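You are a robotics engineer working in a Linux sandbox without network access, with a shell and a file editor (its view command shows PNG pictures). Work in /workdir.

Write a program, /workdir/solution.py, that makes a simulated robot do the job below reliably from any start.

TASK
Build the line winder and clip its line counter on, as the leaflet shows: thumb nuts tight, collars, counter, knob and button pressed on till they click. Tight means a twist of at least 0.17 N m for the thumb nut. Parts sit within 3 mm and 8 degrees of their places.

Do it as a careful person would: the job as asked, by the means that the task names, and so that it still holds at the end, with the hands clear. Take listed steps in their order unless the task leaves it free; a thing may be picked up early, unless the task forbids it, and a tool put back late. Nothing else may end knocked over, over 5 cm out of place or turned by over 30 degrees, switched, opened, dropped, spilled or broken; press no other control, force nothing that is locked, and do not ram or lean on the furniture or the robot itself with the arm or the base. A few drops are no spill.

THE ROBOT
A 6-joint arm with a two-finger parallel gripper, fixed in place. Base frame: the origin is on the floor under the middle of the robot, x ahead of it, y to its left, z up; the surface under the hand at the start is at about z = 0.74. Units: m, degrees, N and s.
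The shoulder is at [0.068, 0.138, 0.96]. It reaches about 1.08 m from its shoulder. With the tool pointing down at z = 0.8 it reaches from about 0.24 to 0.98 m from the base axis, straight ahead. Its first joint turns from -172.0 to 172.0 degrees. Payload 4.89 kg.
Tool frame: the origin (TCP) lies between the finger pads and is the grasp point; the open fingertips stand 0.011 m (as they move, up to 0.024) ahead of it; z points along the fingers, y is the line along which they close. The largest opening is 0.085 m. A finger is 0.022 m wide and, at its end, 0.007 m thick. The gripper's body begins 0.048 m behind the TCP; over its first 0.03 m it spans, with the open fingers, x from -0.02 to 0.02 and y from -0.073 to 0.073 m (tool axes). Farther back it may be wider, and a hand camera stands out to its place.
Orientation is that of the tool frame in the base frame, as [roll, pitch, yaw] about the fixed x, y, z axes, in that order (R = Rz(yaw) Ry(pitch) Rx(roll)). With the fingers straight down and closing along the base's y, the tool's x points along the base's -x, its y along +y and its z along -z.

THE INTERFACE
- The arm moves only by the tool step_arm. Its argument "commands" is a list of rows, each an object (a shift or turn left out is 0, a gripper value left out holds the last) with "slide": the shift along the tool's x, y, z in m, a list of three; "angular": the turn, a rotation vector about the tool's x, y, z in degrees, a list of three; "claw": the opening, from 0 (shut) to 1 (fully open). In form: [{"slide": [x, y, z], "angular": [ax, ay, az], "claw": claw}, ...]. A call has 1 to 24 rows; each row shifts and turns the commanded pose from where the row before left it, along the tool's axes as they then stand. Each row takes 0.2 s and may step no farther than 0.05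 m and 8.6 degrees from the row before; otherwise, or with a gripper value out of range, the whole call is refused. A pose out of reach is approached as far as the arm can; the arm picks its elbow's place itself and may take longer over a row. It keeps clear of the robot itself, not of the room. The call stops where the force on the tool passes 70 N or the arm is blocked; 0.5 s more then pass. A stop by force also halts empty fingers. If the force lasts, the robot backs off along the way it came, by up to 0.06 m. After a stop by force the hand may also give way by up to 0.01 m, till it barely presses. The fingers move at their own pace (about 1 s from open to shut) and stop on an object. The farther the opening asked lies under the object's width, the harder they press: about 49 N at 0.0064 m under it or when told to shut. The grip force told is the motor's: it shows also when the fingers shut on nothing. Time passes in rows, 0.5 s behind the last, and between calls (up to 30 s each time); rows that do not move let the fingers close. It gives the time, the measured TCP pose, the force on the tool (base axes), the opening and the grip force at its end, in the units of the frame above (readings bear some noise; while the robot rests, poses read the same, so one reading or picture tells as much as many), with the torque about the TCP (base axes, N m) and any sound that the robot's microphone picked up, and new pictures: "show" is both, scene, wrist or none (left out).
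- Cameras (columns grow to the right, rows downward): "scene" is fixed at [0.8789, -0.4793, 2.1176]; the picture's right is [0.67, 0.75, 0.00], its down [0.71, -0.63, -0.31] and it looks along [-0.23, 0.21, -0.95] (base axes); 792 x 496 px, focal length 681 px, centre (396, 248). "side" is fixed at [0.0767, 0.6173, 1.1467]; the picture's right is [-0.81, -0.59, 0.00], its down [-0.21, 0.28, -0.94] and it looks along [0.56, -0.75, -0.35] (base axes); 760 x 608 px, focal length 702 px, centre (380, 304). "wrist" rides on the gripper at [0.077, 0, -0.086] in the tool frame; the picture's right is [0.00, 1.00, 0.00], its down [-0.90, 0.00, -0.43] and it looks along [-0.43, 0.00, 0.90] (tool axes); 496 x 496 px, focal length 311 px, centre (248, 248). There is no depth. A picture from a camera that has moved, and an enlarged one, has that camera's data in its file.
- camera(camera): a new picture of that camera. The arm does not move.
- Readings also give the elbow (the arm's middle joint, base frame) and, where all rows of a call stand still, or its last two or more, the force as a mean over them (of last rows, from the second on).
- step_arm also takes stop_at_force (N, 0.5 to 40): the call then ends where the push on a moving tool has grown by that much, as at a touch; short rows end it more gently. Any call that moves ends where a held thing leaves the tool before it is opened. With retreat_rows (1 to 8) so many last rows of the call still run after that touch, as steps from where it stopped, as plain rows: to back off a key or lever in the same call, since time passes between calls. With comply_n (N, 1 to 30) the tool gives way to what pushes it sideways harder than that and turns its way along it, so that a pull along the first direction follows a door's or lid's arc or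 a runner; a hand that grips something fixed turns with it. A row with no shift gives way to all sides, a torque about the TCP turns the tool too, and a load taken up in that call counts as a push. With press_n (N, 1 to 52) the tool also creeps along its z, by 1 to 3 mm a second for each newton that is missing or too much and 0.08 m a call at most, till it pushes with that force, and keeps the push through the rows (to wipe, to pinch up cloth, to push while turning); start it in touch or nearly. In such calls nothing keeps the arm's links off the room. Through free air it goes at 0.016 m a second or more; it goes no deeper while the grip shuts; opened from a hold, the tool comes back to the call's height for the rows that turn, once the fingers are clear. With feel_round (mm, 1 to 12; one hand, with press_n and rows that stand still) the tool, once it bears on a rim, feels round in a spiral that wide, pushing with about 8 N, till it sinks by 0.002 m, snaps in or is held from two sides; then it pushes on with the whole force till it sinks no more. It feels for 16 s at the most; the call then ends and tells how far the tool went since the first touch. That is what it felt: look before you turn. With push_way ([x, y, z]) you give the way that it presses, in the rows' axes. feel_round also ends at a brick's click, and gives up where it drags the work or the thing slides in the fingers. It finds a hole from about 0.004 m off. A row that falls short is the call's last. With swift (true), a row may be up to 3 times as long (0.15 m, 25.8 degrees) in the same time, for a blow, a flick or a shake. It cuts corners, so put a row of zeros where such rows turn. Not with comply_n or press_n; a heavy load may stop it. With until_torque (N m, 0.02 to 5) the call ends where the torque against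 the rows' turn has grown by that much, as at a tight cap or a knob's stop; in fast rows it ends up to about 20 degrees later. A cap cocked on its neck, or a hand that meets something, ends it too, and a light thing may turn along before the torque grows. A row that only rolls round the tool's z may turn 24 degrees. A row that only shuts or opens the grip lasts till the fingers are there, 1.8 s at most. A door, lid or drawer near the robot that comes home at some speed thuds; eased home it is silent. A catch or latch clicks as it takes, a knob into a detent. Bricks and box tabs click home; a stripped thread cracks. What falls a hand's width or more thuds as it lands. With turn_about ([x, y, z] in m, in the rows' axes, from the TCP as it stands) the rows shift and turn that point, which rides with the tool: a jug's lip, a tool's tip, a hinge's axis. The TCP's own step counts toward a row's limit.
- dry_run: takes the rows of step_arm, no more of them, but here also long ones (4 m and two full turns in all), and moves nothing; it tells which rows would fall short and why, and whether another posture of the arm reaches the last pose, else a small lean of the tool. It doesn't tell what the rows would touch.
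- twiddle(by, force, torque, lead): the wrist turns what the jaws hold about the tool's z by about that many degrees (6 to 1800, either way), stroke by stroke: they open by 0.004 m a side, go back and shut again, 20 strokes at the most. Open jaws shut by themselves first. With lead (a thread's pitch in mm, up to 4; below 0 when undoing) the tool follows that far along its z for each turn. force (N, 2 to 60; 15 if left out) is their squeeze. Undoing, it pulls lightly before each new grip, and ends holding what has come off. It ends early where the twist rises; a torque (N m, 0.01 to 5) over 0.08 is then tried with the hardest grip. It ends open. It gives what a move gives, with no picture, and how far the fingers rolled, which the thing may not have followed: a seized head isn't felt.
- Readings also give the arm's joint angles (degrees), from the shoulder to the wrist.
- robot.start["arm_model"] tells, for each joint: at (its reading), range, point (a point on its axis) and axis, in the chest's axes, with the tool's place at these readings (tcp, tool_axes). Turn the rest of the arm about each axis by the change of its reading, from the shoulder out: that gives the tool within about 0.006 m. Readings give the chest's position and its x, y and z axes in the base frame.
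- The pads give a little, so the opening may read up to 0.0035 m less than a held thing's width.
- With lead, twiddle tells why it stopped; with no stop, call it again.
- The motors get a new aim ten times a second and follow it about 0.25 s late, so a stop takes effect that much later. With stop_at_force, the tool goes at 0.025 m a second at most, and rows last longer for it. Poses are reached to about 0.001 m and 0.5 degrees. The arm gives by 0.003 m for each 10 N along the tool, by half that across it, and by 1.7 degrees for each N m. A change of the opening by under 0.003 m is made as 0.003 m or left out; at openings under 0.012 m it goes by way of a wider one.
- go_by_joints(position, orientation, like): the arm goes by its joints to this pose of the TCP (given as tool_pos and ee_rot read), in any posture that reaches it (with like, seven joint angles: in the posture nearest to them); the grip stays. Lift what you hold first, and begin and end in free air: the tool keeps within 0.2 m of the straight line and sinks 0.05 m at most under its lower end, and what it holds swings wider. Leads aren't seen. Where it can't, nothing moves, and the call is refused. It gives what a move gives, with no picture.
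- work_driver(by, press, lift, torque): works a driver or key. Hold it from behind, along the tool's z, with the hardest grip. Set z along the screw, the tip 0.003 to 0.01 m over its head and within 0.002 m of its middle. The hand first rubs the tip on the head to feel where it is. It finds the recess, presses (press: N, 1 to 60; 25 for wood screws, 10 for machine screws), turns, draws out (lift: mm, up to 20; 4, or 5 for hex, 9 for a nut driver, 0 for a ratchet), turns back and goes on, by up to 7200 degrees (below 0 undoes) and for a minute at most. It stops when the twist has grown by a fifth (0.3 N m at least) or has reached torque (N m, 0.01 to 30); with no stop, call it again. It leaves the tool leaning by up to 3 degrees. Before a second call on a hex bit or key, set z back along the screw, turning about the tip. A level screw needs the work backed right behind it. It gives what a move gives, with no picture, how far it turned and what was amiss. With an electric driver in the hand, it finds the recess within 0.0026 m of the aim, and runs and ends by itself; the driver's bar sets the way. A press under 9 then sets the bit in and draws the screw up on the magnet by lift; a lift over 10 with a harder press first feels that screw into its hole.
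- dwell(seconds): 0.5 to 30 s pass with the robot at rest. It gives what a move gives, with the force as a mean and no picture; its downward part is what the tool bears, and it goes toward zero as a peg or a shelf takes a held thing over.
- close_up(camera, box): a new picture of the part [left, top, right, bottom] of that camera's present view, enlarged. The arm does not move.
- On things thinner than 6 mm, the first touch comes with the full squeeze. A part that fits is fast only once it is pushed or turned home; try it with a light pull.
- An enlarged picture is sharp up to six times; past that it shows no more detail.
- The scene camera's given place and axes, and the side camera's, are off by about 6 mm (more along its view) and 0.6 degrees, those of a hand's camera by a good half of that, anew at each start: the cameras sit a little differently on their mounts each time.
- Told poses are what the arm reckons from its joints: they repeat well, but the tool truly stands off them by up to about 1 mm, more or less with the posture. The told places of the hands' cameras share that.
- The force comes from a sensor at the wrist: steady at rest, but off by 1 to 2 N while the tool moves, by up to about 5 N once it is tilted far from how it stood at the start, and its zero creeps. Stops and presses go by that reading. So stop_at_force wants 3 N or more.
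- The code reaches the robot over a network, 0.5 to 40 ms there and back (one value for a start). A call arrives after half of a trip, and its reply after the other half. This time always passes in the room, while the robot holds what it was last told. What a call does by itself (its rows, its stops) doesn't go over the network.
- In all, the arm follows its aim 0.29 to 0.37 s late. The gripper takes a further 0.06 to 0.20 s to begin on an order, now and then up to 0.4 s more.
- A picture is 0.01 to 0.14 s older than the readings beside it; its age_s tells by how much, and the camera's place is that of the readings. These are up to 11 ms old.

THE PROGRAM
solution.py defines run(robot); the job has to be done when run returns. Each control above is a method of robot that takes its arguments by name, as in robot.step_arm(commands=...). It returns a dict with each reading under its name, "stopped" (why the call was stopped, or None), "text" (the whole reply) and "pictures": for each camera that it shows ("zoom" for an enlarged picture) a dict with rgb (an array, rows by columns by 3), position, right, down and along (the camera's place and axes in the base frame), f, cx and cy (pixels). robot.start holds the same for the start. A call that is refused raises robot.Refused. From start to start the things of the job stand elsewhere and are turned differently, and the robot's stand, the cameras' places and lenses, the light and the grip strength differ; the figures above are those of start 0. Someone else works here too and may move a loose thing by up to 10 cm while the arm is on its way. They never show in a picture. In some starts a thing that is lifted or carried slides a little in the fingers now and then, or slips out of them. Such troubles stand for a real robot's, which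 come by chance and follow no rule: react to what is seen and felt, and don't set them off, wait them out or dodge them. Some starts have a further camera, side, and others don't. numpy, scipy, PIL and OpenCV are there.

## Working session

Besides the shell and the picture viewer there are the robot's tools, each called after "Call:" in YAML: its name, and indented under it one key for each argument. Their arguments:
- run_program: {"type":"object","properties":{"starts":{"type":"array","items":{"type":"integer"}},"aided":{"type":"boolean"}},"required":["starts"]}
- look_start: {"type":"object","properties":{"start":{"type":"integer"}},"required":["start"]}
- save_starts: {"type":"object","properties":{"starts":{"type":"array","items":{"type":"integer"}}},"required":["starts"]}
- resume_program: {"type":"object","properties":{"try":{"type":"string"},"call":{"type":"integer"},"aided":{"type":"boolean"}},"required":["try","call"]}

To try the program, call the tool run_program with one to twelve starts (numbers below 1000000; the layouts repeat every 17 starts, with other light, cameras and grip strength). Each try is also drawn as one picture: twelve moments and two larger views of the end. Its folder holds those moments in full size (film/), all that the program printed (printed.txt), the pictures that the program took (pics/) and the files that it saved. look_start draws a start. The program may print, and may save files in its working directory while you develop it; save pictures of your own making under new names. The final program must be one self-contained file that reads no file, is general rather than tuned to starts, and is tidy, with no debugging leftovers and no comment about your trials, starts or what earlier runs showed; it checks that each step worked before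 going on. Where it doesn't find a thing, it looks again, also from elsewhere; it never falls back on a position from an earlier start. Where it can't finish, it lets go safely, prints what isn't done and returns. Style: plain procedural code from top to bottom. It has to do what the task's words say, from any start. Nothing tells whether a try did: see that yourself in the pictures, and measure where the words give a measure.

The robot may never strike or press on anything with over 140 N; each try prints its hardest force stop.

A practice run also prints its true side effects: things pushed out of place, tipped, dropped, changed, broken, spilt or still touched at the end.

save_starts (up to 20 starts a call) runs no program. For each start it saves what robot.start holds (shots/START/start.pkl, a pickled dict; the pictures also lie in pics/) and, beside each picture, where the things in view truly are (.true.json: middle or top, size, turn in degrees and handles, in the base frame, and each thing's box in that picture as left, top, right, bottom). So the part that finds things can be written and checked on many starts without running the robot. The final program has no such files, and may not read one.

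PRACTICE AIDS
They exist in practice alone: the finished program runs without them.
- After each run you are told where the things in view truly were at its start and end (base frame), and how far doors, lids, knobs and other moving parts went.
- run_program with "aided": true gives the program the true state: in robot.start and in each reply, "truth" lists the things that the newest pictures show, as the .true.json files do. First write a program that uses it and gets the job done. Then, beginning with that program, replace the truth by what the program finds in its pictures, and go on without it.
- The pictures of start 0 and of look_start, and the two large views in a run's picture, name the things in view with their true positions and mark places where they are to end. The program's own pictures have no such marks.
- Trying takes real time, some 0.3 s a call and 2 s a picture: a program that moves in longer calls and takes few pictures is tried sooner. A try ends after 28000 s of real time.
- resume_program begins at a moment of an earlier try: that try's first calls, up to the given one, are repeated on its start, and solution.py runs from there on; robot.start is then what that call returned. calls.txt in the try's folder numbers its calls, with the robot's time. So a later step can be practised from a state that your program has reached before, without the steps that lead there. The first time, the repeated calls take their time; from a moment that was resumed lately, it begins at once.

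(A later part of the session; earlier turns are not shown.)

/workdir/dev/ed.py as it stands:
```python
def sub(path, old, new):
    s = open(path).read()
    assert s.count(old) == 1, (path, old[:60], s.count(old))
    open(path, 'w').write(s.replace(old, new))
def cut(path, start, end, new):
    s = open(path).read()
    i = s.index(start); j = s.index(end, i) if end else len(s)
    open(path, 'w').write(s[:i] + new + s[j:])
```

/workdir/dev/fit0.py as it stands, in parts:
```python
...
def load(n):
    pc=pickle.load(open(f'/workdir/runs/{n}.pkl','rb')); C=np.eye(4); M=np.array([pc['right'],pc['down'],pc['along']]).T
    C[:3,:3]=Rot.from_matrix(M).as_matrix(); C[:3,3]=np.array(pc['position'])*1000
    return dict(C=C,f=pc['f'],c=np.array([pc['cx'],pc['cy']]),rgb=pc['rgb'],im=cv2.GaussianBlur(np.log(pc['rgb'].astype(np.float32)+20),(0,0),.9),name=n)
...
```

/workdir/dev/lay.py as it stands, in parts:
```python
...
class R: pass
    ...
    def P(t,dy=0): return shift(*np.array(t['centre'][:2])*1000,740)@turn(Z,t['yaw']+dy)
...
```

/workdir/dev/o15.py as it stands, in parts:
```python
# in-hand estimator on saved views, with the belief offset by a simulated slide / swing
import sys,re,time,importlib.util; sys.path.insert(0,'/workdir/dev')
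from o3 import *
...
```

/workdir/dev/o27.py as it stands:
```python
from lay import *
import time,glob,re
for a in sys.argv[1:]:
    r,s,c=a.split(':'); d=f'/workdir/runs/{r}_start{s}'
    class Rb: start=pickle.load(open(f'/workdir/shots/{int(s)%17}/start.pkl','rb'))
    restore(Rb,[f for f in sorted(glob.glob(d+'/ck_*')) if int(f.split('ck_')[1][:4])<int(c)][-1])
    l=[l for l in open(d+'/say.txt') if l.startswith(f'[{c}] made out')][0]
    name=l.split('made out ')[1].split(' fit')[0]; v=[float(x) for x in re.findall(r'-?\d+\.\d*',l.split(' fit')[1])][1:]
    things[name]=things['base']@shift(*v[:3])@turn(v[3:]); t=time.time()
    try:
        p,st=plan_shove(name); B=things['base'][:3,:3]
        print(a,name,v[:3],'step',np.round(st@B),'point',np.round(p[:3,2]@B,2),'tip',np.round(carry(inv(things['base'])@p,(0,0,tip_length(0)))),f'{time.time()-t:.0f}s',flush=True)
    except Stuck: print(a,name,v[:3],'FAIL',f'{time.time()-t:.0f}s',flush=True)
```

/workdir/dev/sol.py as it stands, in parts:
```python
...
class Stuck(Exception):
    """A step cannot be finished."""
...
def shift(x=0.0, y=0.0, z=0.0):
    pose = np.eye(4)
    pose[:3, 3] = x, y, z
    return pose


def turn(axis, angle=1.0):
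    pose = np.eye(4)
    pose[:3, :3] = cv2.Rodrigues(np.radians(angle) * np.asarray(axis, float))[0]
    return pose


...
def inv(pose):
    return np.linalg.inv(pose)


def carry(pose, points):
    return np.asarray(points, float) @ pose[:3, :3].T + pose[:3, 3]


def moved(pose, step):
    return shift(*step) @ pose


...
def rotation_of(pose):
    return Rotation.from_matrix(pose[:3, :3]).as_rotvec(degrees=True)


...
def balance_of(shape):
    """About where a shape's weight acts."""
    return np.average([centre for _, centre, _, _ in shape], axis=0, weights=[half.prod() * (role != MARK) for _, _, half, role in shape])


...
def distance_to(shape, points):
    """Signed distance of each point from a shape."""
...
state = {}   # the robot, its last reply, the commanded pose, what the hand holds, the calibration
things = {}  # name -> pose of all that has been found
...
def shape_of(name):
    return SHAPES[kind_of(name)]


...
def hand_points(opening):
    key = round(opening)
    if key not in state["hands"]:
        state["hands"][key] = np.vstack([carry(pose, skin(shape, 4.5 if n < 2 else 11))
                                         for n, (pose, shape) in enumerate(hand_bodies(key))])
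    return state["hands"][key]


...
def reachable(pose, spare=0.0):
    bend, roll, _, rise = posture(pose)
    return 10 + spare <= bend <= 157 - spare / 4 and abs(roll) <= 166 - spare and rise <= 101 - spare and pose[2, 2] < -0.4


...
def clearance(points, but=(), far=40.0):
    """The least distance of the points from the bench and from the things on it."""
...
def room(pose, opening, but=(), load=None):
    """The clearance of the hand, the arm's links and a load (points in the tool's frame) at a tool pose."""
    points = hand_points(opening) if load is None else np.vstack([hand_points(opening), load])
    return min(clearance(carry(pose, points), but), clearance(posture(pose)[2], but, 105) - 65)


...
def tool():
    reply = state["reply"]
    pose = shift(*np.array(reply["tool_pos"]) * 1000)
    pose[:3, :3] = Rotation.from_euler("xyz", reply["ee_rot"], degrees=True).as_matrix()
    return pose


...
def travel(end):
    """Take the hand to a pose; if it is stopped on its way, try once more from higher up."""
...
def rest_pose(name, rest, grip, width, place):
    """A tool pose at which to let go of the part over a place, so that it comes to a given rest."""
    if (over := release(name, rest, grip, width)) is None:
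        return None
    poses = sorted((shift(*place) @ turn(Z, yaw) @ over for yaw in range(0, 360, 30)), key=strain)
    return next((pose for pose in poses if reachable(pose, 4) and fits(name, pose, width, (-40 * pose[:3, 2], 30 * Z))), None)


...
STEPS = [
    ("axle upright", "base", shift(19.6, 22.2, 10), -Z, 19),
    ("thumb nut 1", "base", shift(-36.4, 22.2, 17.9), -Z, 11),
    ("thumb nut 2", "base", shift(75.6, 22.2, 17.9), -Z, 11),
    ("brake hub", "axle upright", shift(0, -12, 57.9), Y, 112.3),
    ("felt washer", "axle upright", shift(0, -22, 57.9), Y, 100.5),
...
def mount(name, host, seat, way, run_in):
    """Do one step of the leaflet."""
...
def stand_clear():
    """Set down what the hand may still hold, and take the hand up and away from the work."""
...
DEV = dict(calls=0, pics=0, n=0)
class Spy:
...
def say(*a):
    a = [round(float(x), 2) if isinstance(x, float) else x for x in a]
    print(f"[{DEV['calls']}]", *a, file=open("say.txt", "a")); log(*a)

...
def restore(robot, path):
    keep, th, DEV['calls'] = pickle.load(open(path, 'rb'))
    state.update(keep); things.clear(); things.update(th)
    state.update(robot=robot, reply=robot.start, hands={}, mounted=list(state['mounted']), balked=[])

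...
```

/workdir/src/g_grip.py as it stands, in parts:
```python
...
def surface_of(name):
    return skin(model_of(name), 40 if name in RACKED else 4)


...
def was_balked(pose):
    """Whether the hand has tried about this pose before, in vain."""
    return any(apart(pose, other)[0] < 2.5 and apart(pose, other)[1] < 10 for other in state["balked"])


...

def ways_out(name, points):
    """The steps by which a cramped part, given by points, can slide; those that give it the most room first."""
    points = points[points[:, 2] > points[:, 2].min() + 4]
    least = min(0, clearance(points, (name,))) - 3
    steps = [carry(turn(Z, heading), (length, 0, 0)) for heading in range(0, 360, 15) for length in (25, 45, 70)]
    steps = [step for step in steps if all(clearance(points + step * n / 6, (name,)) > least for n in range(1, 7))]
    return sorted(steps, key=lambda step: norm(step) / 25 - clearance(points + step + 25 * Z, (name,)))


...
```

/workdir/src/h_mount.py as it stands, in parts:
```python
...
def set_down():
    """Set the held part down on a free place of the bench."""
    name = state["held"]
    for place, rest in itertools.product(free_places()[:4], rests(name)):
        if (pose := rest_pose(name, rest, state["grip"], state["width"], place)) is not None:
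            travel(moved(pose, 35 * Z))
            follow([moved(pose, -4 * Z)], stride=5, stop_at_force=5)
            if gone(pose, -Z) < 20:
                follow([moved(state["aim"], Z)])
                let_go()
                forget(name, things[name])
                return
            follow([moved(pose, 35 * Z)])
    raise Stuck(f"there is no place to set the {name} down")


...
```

```bash
cd /workdir; cat > /tmp/e9.py <<'EOF'
import sys; sys.path.insert(0,'/workdir/dev')
from ed import *
G='/workdir/src/g_grip.py'; H='/workdir/src/h_mount.py'
cut(G, "def ways_out(name, points):", None, '''def ways_out(name):
    """The headings and lengths by which a cramped part can slide, those that give it the most room first."""
    points = carry(things[name], surface_of(name))
    points = points[points[:, 2] > points[:, 2].min() + 3]
    least, ways = min(0, clearance(points, (name,))) - 1.5, []
    for heading, length in itertools.product(range(0, 360, 15), (25, 45, 70)):
        step = carry(turn(Z, heading), length * X)
        if all(clearance(points + step * n / 6, (name,)) > least for n in range(1, 7)):
            ways.append((length / 25 - clearance(points + step + 25 * Z, (name,)), heading, length))
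    return [way[1:] for way in sorted(ways)]


def poses_behind(name, way):
    """Tool poses with the shut fingertips just behind a part, to push it along a way; the most upright first."""
    shape, levels = shape_of(name), carry(things[name], surface_of(name))[:, 2]
    foot, tall = np.r_[carry(things[name], balance_of(shape))[:2], levels.min()], np.ptp(levels)
    for slant, heading, roll in itertools.product((0, 20, 40, 55), range(0, 360, 30), range(0, 360, 90)):
        turned = turn(Z, heading) @ turn(Y, 180 - slant) @ turn(Z, roll)
        points = carry(turned, hand_points(0))
        low = points[:, 2].min()
        tip, points = points[points[:, 2] < low + 4].mean(0), points[points[:, 2] < low + tall + 2]
        if turned[:3, 2] @ way > -0.3 and (slant or heading < 90):
            for aside, height in itertools.product((0, 5, -5), (3, min(tall - 4, 9.5), tall - 5)):
                place = foot + aside * np.cross(way, Z) - (tip[0], tip[1], low - height)
                while (gap := distance_to(shape, carry(inv(things[name]), points + place)).min()) < 1.5:
                    place -= way * (2 - gap)
                pose = moved(turned, place)
                if not was_balked(pose) and all(reachable(one, 2) and room(one, 0) > 1
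                                                for one in (pose @ shift(0, 0, -back) for back in (0, 20, 45))):
                    yield pose


def plan_shove(name):
    """A stroke of the shut fingers that slides a cramped part out: the tool pose behind the part, and the step."""
    behind = functools.cache(lambda heading: list(poses_behind(name, carry(turn(Z, heading), X))))
    for heading, length in ways_out(name):
        step = carry(turn(Z, heading), length * X)
        for pose in behind(heading):
            if all(reachable(one, 2) and room(one, 0, (name,)) > 1 for one in (moved(pose, step * n / 3) for n in (3, 2, 1))):
                return pose, step
    raise Stuck(f"the {name} can't be got out of where it lies")
''')
EOF
python3 /tmp/e9.py; dev/res.sh none
cd dev; (timeout 550 python3 o27.py 023:88:120 023:88:139 023:90:842 023:88:2746 > /tmp/a.txt 2>&1 &  timeout 550 python3 o27.py 021:81:162 021:81:873 021:83:108 021:83:478 021:84:796 021:85:948 021:80:1180 > /tmp/b.txt 2>&1; wait); cat /tmp/a.txt /tmp/b.txt
```

```text
2093 solution.py
CK, LAST = None, 20
023:88:120 thumb nut 1 [-27.62, 60.87, 25.01] step [-22.  12.   0.] point [ 0.58  0.58 -0.57] tip [-8. 51. 29.] 7s
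023:88:139 thumb nut 2 [72.95, 55.76, 14.85] step [70.  0. -0.] point [-0.09  0.33 -0.94] tip [55. 52. 31.] 6s
023:90:842 thumb nut 3 [-10.87, -60.41, 23.55] FAIL 213s
023:88:2746 jog button [34.49, 6.7, 15.15] FAIL 117s
021:81:162 thumb nut 1 [-108.19, 168.53, 12.12] step [-18. -18.   0.] point [ 0. -0. -1.] tip [-99. 187.  10.] 7s
021:81:873 counter rail [-28.2, -100.4, 20.72] step [  6. -24.   0.] point [ 0.33  0.09 -0.94] tip [-33. -52.  17.] 9s
021:83:108 thumb nut 1 [50.23, 184.31, 13.6] step [25.  0. -0.] point [-0.  0. -1.] tip [ 26. 189.   8.] 9s
021:83:478 brass spacer [19.74, -435.66, 15.62] step [-68.  18.   0.] point [-0.  0. -1.] tip [  42. -441.   15.] 8s
021:84:796 line guide [-20.89, 303.89, 4.05] step [-22. -13.  -0.] point [-0.    0.34 -0.94] tip [ -0. 306.   7.] 84s
021:85:948 line guide [-66.07, 47.23, 16.0] FAIL 13s
021:80:1180 jog button [-38.62, 78.43, 11.03] FAIL 108s
```

```bash
cd /workdir/dev; cat > /tmp/dbg.py <<'EOF'
import sys; sys.argv=['x']; sys.path.insert(0,'/workdir/dev')
from lay import *
import glob,re
r,s,c='023','90','842'; d=f'/workdir/runs/{r}_start{s}'
class Rb: start=pickle.load(open(f'/workdir/shots/{int(s)%17}/start.pkl','rb'))
restore(Rb,[f for f in sorted(glob.glob(d+'/ck_*')) if int(f.split('ck_')[1][:4])<int(c)][-1])
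l=[l for l in open(d+'/say.txt') if l.startswith(f'[{c}] made out')][0]
name=l.split('made out ')[1].split(' fit')[0]; v=[float(x) for x in re.findall(r'-?\d+\.\d*',l.split(' fit')[1])][1:]
things[name]=things['base']@shift(*v[:3])@turn(v[3:]); B=things['base'][:3,:3]
print(rotation_of(things['base']), ways_out(name)[:12])
for h in (285,300,315,330):
    w=carry(turn(Z,h),X); P=list(poses_behind(name,w)); print(h,w@B,len(P),[(p[:3,2]@B,[round(room(moved(p,w*k),0,(name,)),1) for k in (0,8,15,25,45,70)]) for p in P[:3]])
EOF
python3 /tmp/dbg.py
```

```text
[-0.01  0.02 44.94] [(300, 45), (330, 70), (315, 70), (300, 70), (345, 70), (285, 45), (315, 45), (315, 25), (300, 25), (0, 70), (15, 70), (270, 45)]
285 [-0.5  -0.87 -0.  ] 0 []
300 [-0.26 -0.97 -0.  ] 0 []
315 [ 0. -1. -0.] 2 [(array([ 0.79,  0.21, -0.57]), [np.float64(1.5), np.float64(-2.0), np.float64(-2.2), np.float64(-2.3), np.float64(1.5), np.float64(1.5)]), (array([ 0.79,  0.21, -0.57]), [np.float64(1.5), np.float64(0.6), np.float64(-1.5), np.float64(-0.3), np.float64(1.5), np.float64(1.5)])]
330 [ 0.26 -0.97  0.  ] 5 [(array([ 0.62,  0.17, -0.77]), [np.float64(1.5), np.float64(-0.0), np.float64(-1.8), np.float64(-2.0), np.float64(1.5), np.float64(1.5)]), (array([ 0.62,  0.17, -0.77]), [np.float64(1.5), np.float64(-0.0), np.float64(-1.8), np.float64(-2.0), np.float64(1.5), np.float64(1.5)]), (array([ 0.79,  0.21, -0.57]), [np.float64(1.5), np.float64(0.5), np.float64(-2.0), np.float64(-2.1), np.float64(1.5), np.float64(1.5)])]
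```

```bash
cd /workdir; python3 - <<'EOF'
import sys; sys.path.insert(0,'/workdir/dev')
from ed import *
sub('/workdir/src/g_grip.py', "(moved(pose, step * n / 3) for n in (3, 2, 1))", "(moved(pose, step * n / 8) for n in range(8, 0, -1))")
EOF
cat > dev/x9.py <<'EOF'
def dev_run(robot):
    robot = Spy(robot)
    restore(robot, '/workdir/runs/023_start88/ck_0121_thumb_nut_2.pkl'); state.update(aim=tool(), held=None); DEV['calls'] = 139
    B = things['base']
    things['thumb nut 1'] = B @ shift(-27.62, 60.87, 25.01) @ turn((165.52, -68.51, -0.56))
    things['thumb nut 2'] = B @ shift(72.95, 55.76, 14.85) @ turn((37.64, -22.49, -33.2))
    for step in STEPS[1:3]:
        try: mount(*step); say('DONE', step[0], state['reply']['time'])
        except Stuck as e: say('STUCK', e); print('STUCK', e)
    stand_clear()
run = dev_run
EOF
dev/build.sh dev/x9.py
```

```text
2087 solution.py
```

Call:
resume_program:
  try: "023_start88"
  call: 139

```text
start 88: the program ran to its end; ended at 948 s after 238 calls; force stops 0; side effects: none; picture: runs/025_start88/film.png
truly, at the start (base frame, m): axle upright middle [0.363, 0.6, 0.777], turned 138.0 degrees; brake hub middle [0.884, 0.112, 0.768], turned 45.0 degrees; felt washer middle [0.918, 0.078, 0.764], turned 45.0 degrees; braid spool middle [0.815, 0.147, 0.79], turned 45.0 degrees; brass spacer middle [0.834, 0.066, 0.756], turned 45.0 degrees; drive disc middle [0.298, 0.418, 0.769], turned -45.0 degrees; empty take-up spool middle [0.253, 0.505, 0.773], turned -45.0 degrees; counter rail middle [0.539, 0.075, 0.752], turned -10.0 degrees; counter shoe middle [0.867, 0.358, 0.751], turned -58.0 degrees; line guide middle [0.339, 0.526, 0.779], turned -45.0 degrees; tool block middle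 [0.493, 0.549, 0.747], turned 78.0 degrees; axle collar middle [0.869, 0.03, 0.759], turned 45.0 degrees; shaft collar middle [0.334, 0.455, 0.757], turned -45.0 degrees; clip-on line counter middle [0.751, 0.051, 0.758], turned -174.0 degrees; thumb nut middle [0.237, 0.252, 0.747], turned -170.0 degrees; thumb nut middle [0.341, 0.298, 0.747], turned 89.0 degrees
truly, at the end (base frame, m): axle upright middle [0.566, 0.342, 0.787], turned -99.0 degrees; brake hub middle [0.884, 0.112, 0.768], turned 45.0 degrees; felt washer middle [0.918, 0.078, 0.764], turned 45.0 degrees; braid spool middle [0.815, 0.147, 0.79], turned 45.0 degrees; brass spacer middle [0.834, 0.066, 0.756], turned 45.0 degrees; drive disc middle [0.298, 0.418, 0.769], turned -45.0 degrees; empty take-up spool middle [0.253, 0.505, 0.773], turned -45.0 degrees; counter rail middle [0.539, 0.075, 0.752], turned -10.0 degrees; counter shoe middle [0.867, 0.358, 0.751], turned -58.0 degrees; line guide middle [0.339, 0.526, 0.779], turned -45.0 degrees; tool block middle [0.493, 0.549, 0.747], turned 78.0 degrees; axle collar middle [0.869, 0.03, 0.759], turned 45.0 degrees; shaft collar middle [0.334, 0.455, 0.757], turned -45.0 degrees; clip-on line counter middle [0.751, 0.051, 0.758], turned -174.0 degrees; thumb nut middle [0.491, 0.338, 0.765], turned -81.0 degrees; thumb nut middle [0.57, 0.417, 0.765], turned 19.0 degrees
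```

```bash
cd /workdir; grep -v "   turn" runs/025_start88/say.txt | cut -c1-150
```

```text
[139] shove thumb nut 1 [-21.66  12.48   0.  ] [ 0.58  0.58 -0.57]
[144]    shoved [-24.15  -6.47   0.  ] [ 2.   1.  -0.4] None
[146] forget thumb nut 1
[152] as sighted thumb nut 1 fit 0.25 [-47.05  72.02  24.84] [165.72 -68.97  -0.83]
[152]    ways up [(216, 0.81), (53, 0.57)]
[152] made out thumb nut 1 fit 0.75 [-33.45  70.16  24.52] [-165.59   68.48   -2.52]
[156] locate thumb nut 1 fit 0.73 [-0.39  0.8  -0.02] [-0.01 -0.   -0.45]
[161] gripped thumb nut 1 23.7 23.6 [ 1.6 -1.7 -0.9] 41.0
[169] forget thumb nut 1
[174] as sighted thumb nut 1 fit 0.39 [-263.19 -352.1    16.33] [102.38   5.62  10.82]
[174]    ways up [(263, 0.83), (-5, 0.44)]
[174] made out thumb nut 1 fit 0.77 [-265.29 -349.65   11.64] [  11.46  109.32 -102.7 ]
[177] locate thumb nut 1 fit 0.90 [-0.36  0.68  0.03] [-0.02 -0.04 -1.92]
[180] gripped thumb nut 1 24.1 23.6 [2.  0.9 0.9] 40.7
[184] in hand thumb nut 1 fit 0.96 [ 1.2  -0.09 -0.22] [ 0.18 -0.82  0.01]
[185] host thumb nut 1 fit 0.96 [-0.46 -0.36  0.15] [-0.03 -0.02 -0.02]
[188] try 0 0 in 3.54 [-5.16 -0.24 -5.39] [-0.1  -0.01  0.06] [-0.6  0.1 -1.2]
[189]    slid 6.56 [-0.8  0.1  0.5]
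[241] seated thumb nut 1 fit 0.68 [-0.36 -0.4   0.69] [-0.14  0.27 -0.  ]
[241] DONE thumb nut 1 529.5
[241] shove thumb nut 2 [70.    0.05 -0.01] [-0.09  0.33 -0.94]
[245]    shoved [49.5 49.5  0. ] [ 0.8 -0.1  0.2] None
[247] forget thumb nut 2
[253] as sighted thumb nut 2 fit 0.16 [146.12  55.58  14.72] [ 37.82 -21.74 -31.52]
[253] made out thumb nut 2 fit 0.21 [152.67  66.83   4.08] [ -35.71   63.69 -105.19]
[256] identify thumb nut 2 fit 0.39 [73.02 49.31 10.01] [  0.     0.01 -44.96]
[260] as sighted thumb nut 2 fit 0.42 [73.92 51.07 10.37] [  0.43   0.38 -44.9 ]
[260]    ways up [(144, 0.75), (9, 0.46)]
[260] made out thumb nut 2 fit 0.65 [74.39 56.72 13.01] [ 26.74 -11.94  32.39]
[264] identify thumb nut 2 fit 0.40 [73.06 50.71 10.03] [  0.     0.01 -44.96]
[269] as sighted thumb nut 2 fit 0.42 [73.67 51.27 10.45] [  0.44   0.28 -44.92]
[269]    ways up [(144, 0.75), (28, 0.49)]
[269] made out thumb nut 2 fit 0.69 [74.36 56.73 13.74] [29.51 -3.38 -6.62]
[271] comb thumb nut 2 fit 0.69 [74.14 58.96 14.38] [41.42 -5.66 12.96]
[275] as sighted thumb nut 2 fit 0.53 [74.95 59.28 14.69] [40.35 -8.18  6.53]
[275]    ways up [(141, 0.75), (14, 0.47)]
[275] made out thumb nut 2 fit 0.70 [74.65 56.6  13.26] [27.84 -7.62 11.65]
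[279] as sighted thumb nut 2 fit 0.05 [-39.41 119.46  21.44] [ 81.95 -67.02  60.11]
[279] made out thumb nut 2 fit 0.34 [-44.27 111.33  23.23] [56.26 -3.07  6.35]
[281] comb thumb nut 2 fit 0.84 [73.31 50.77 10.11] [  1.81   0.66 -44.95]
[286] as sighted thumb nut 2 fit 0.46 [73.99 51.38 10.53] [  2.2    0.79 -44.94]
[286]    ways up [(141, 0.75), (21, 0.48)]
[286] made out thumb nut 2 fit 0.68 [74.79 56.8  13.32] [29.25 -3.25 -6.69]
[289] locate thumb nut 2 fit 0.62 [ 0.01 -0.37 -0.02] [-0.   -0.   -1.12]
[292] gripped thumb nut 2 24.8 26.93 [-0.1  0.   2.7] 41.0
[293] LOST thumb nut 2 time: 687.4 tool_pos: [0.5572, 0.4343, 0.813] ee_rot: [170.0, -2.7, -37.2] force: [-0.7, 0.0, 0.0] ft_torque: [0.02, -0.1, 0.03
[295] forget thumb nut 2
[300] as sighted thumb nut 2 fit 0.47 [74.03 58.41 12.22] [27.48 -8.32  9.2 ]
[300]    ways up [(145, 0.76), (-5, 0.44)]
[300] made out thumb nut 2 fit 0.64 [73.01 53.17  9.98] [  5.14   0.13 -44.85]
[303] identify thumb nut 2 fit 0.48 [72.53 51.68 10.04] [  0.     0.01 -44.96]
[307] as sighted thumb nut 2 fit 0.68 [72.19 51.28 10.48] [ -0.74  -0.09 -45.02]
[307]    ways up [(146, 0.76), (-92, 0.31)]
[307] made out thumb nut 2 fit 0.74 [72.23 51.31 10.2 ] [ -1.58  -0.06 -45.03]
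[310] locate thumb nut 2 fit 0.71 [-0.19 -0.35 -0.  ] [-0.01  0.   -0.32]
[313] gripped thumb nut 2 24.1 23.6 [0.  0.2 0.3] 41.3
[316] in hand thumb nut 2 fit 0.76 [ 0.14 -0.3  -0.03] [-0.02 -0.36  0.05]
[317] host thumb nut 2 fit 0.98 [-1.03 -0.51  0.18] [ 0.03  0.01 -0.13]
[320] try 0 0 in 3.52 [-0.24  0.01 -7.48] [-0.13 -0.11 -0.1 ] [ 0.8 -0.2  0. ]
[321]    slide stop 5.88 [-0.3 -0.5  0.8]
[323]    slid 5.88 [ 0.5 -0.4  0.3]
[376] seated thumb nut 2 fit 0.73 [-0.71  0.31  0.94] [-0.41  0.13 -0.  ]
[376] DONE thumb nut 2 946.3
```

```bash
cd /workdir; python3 - <<'EOF'
import sys; sys.path.insert(0,'/workdir/dev')
from ed import *
sub('/workdir/src/h_mount.py', """        if (pose := rest_pose(name, rest, state["grip"], state["width"], place)) is not None:
            travel(moved(pose, 35 * Z))
""", """        if (pose := rest_pose(name, rest, state["grip"], state["width"], place)) is None:
            continue
        with contextlib.suppress(Blocked):
            travel(moved(pose, 35 * Z))
""")
EOF
dev/res.sh none; rm -rf src_026; cp -r src src_026
```

```text
2095 solution.py
CK, LAST = None, 20
```

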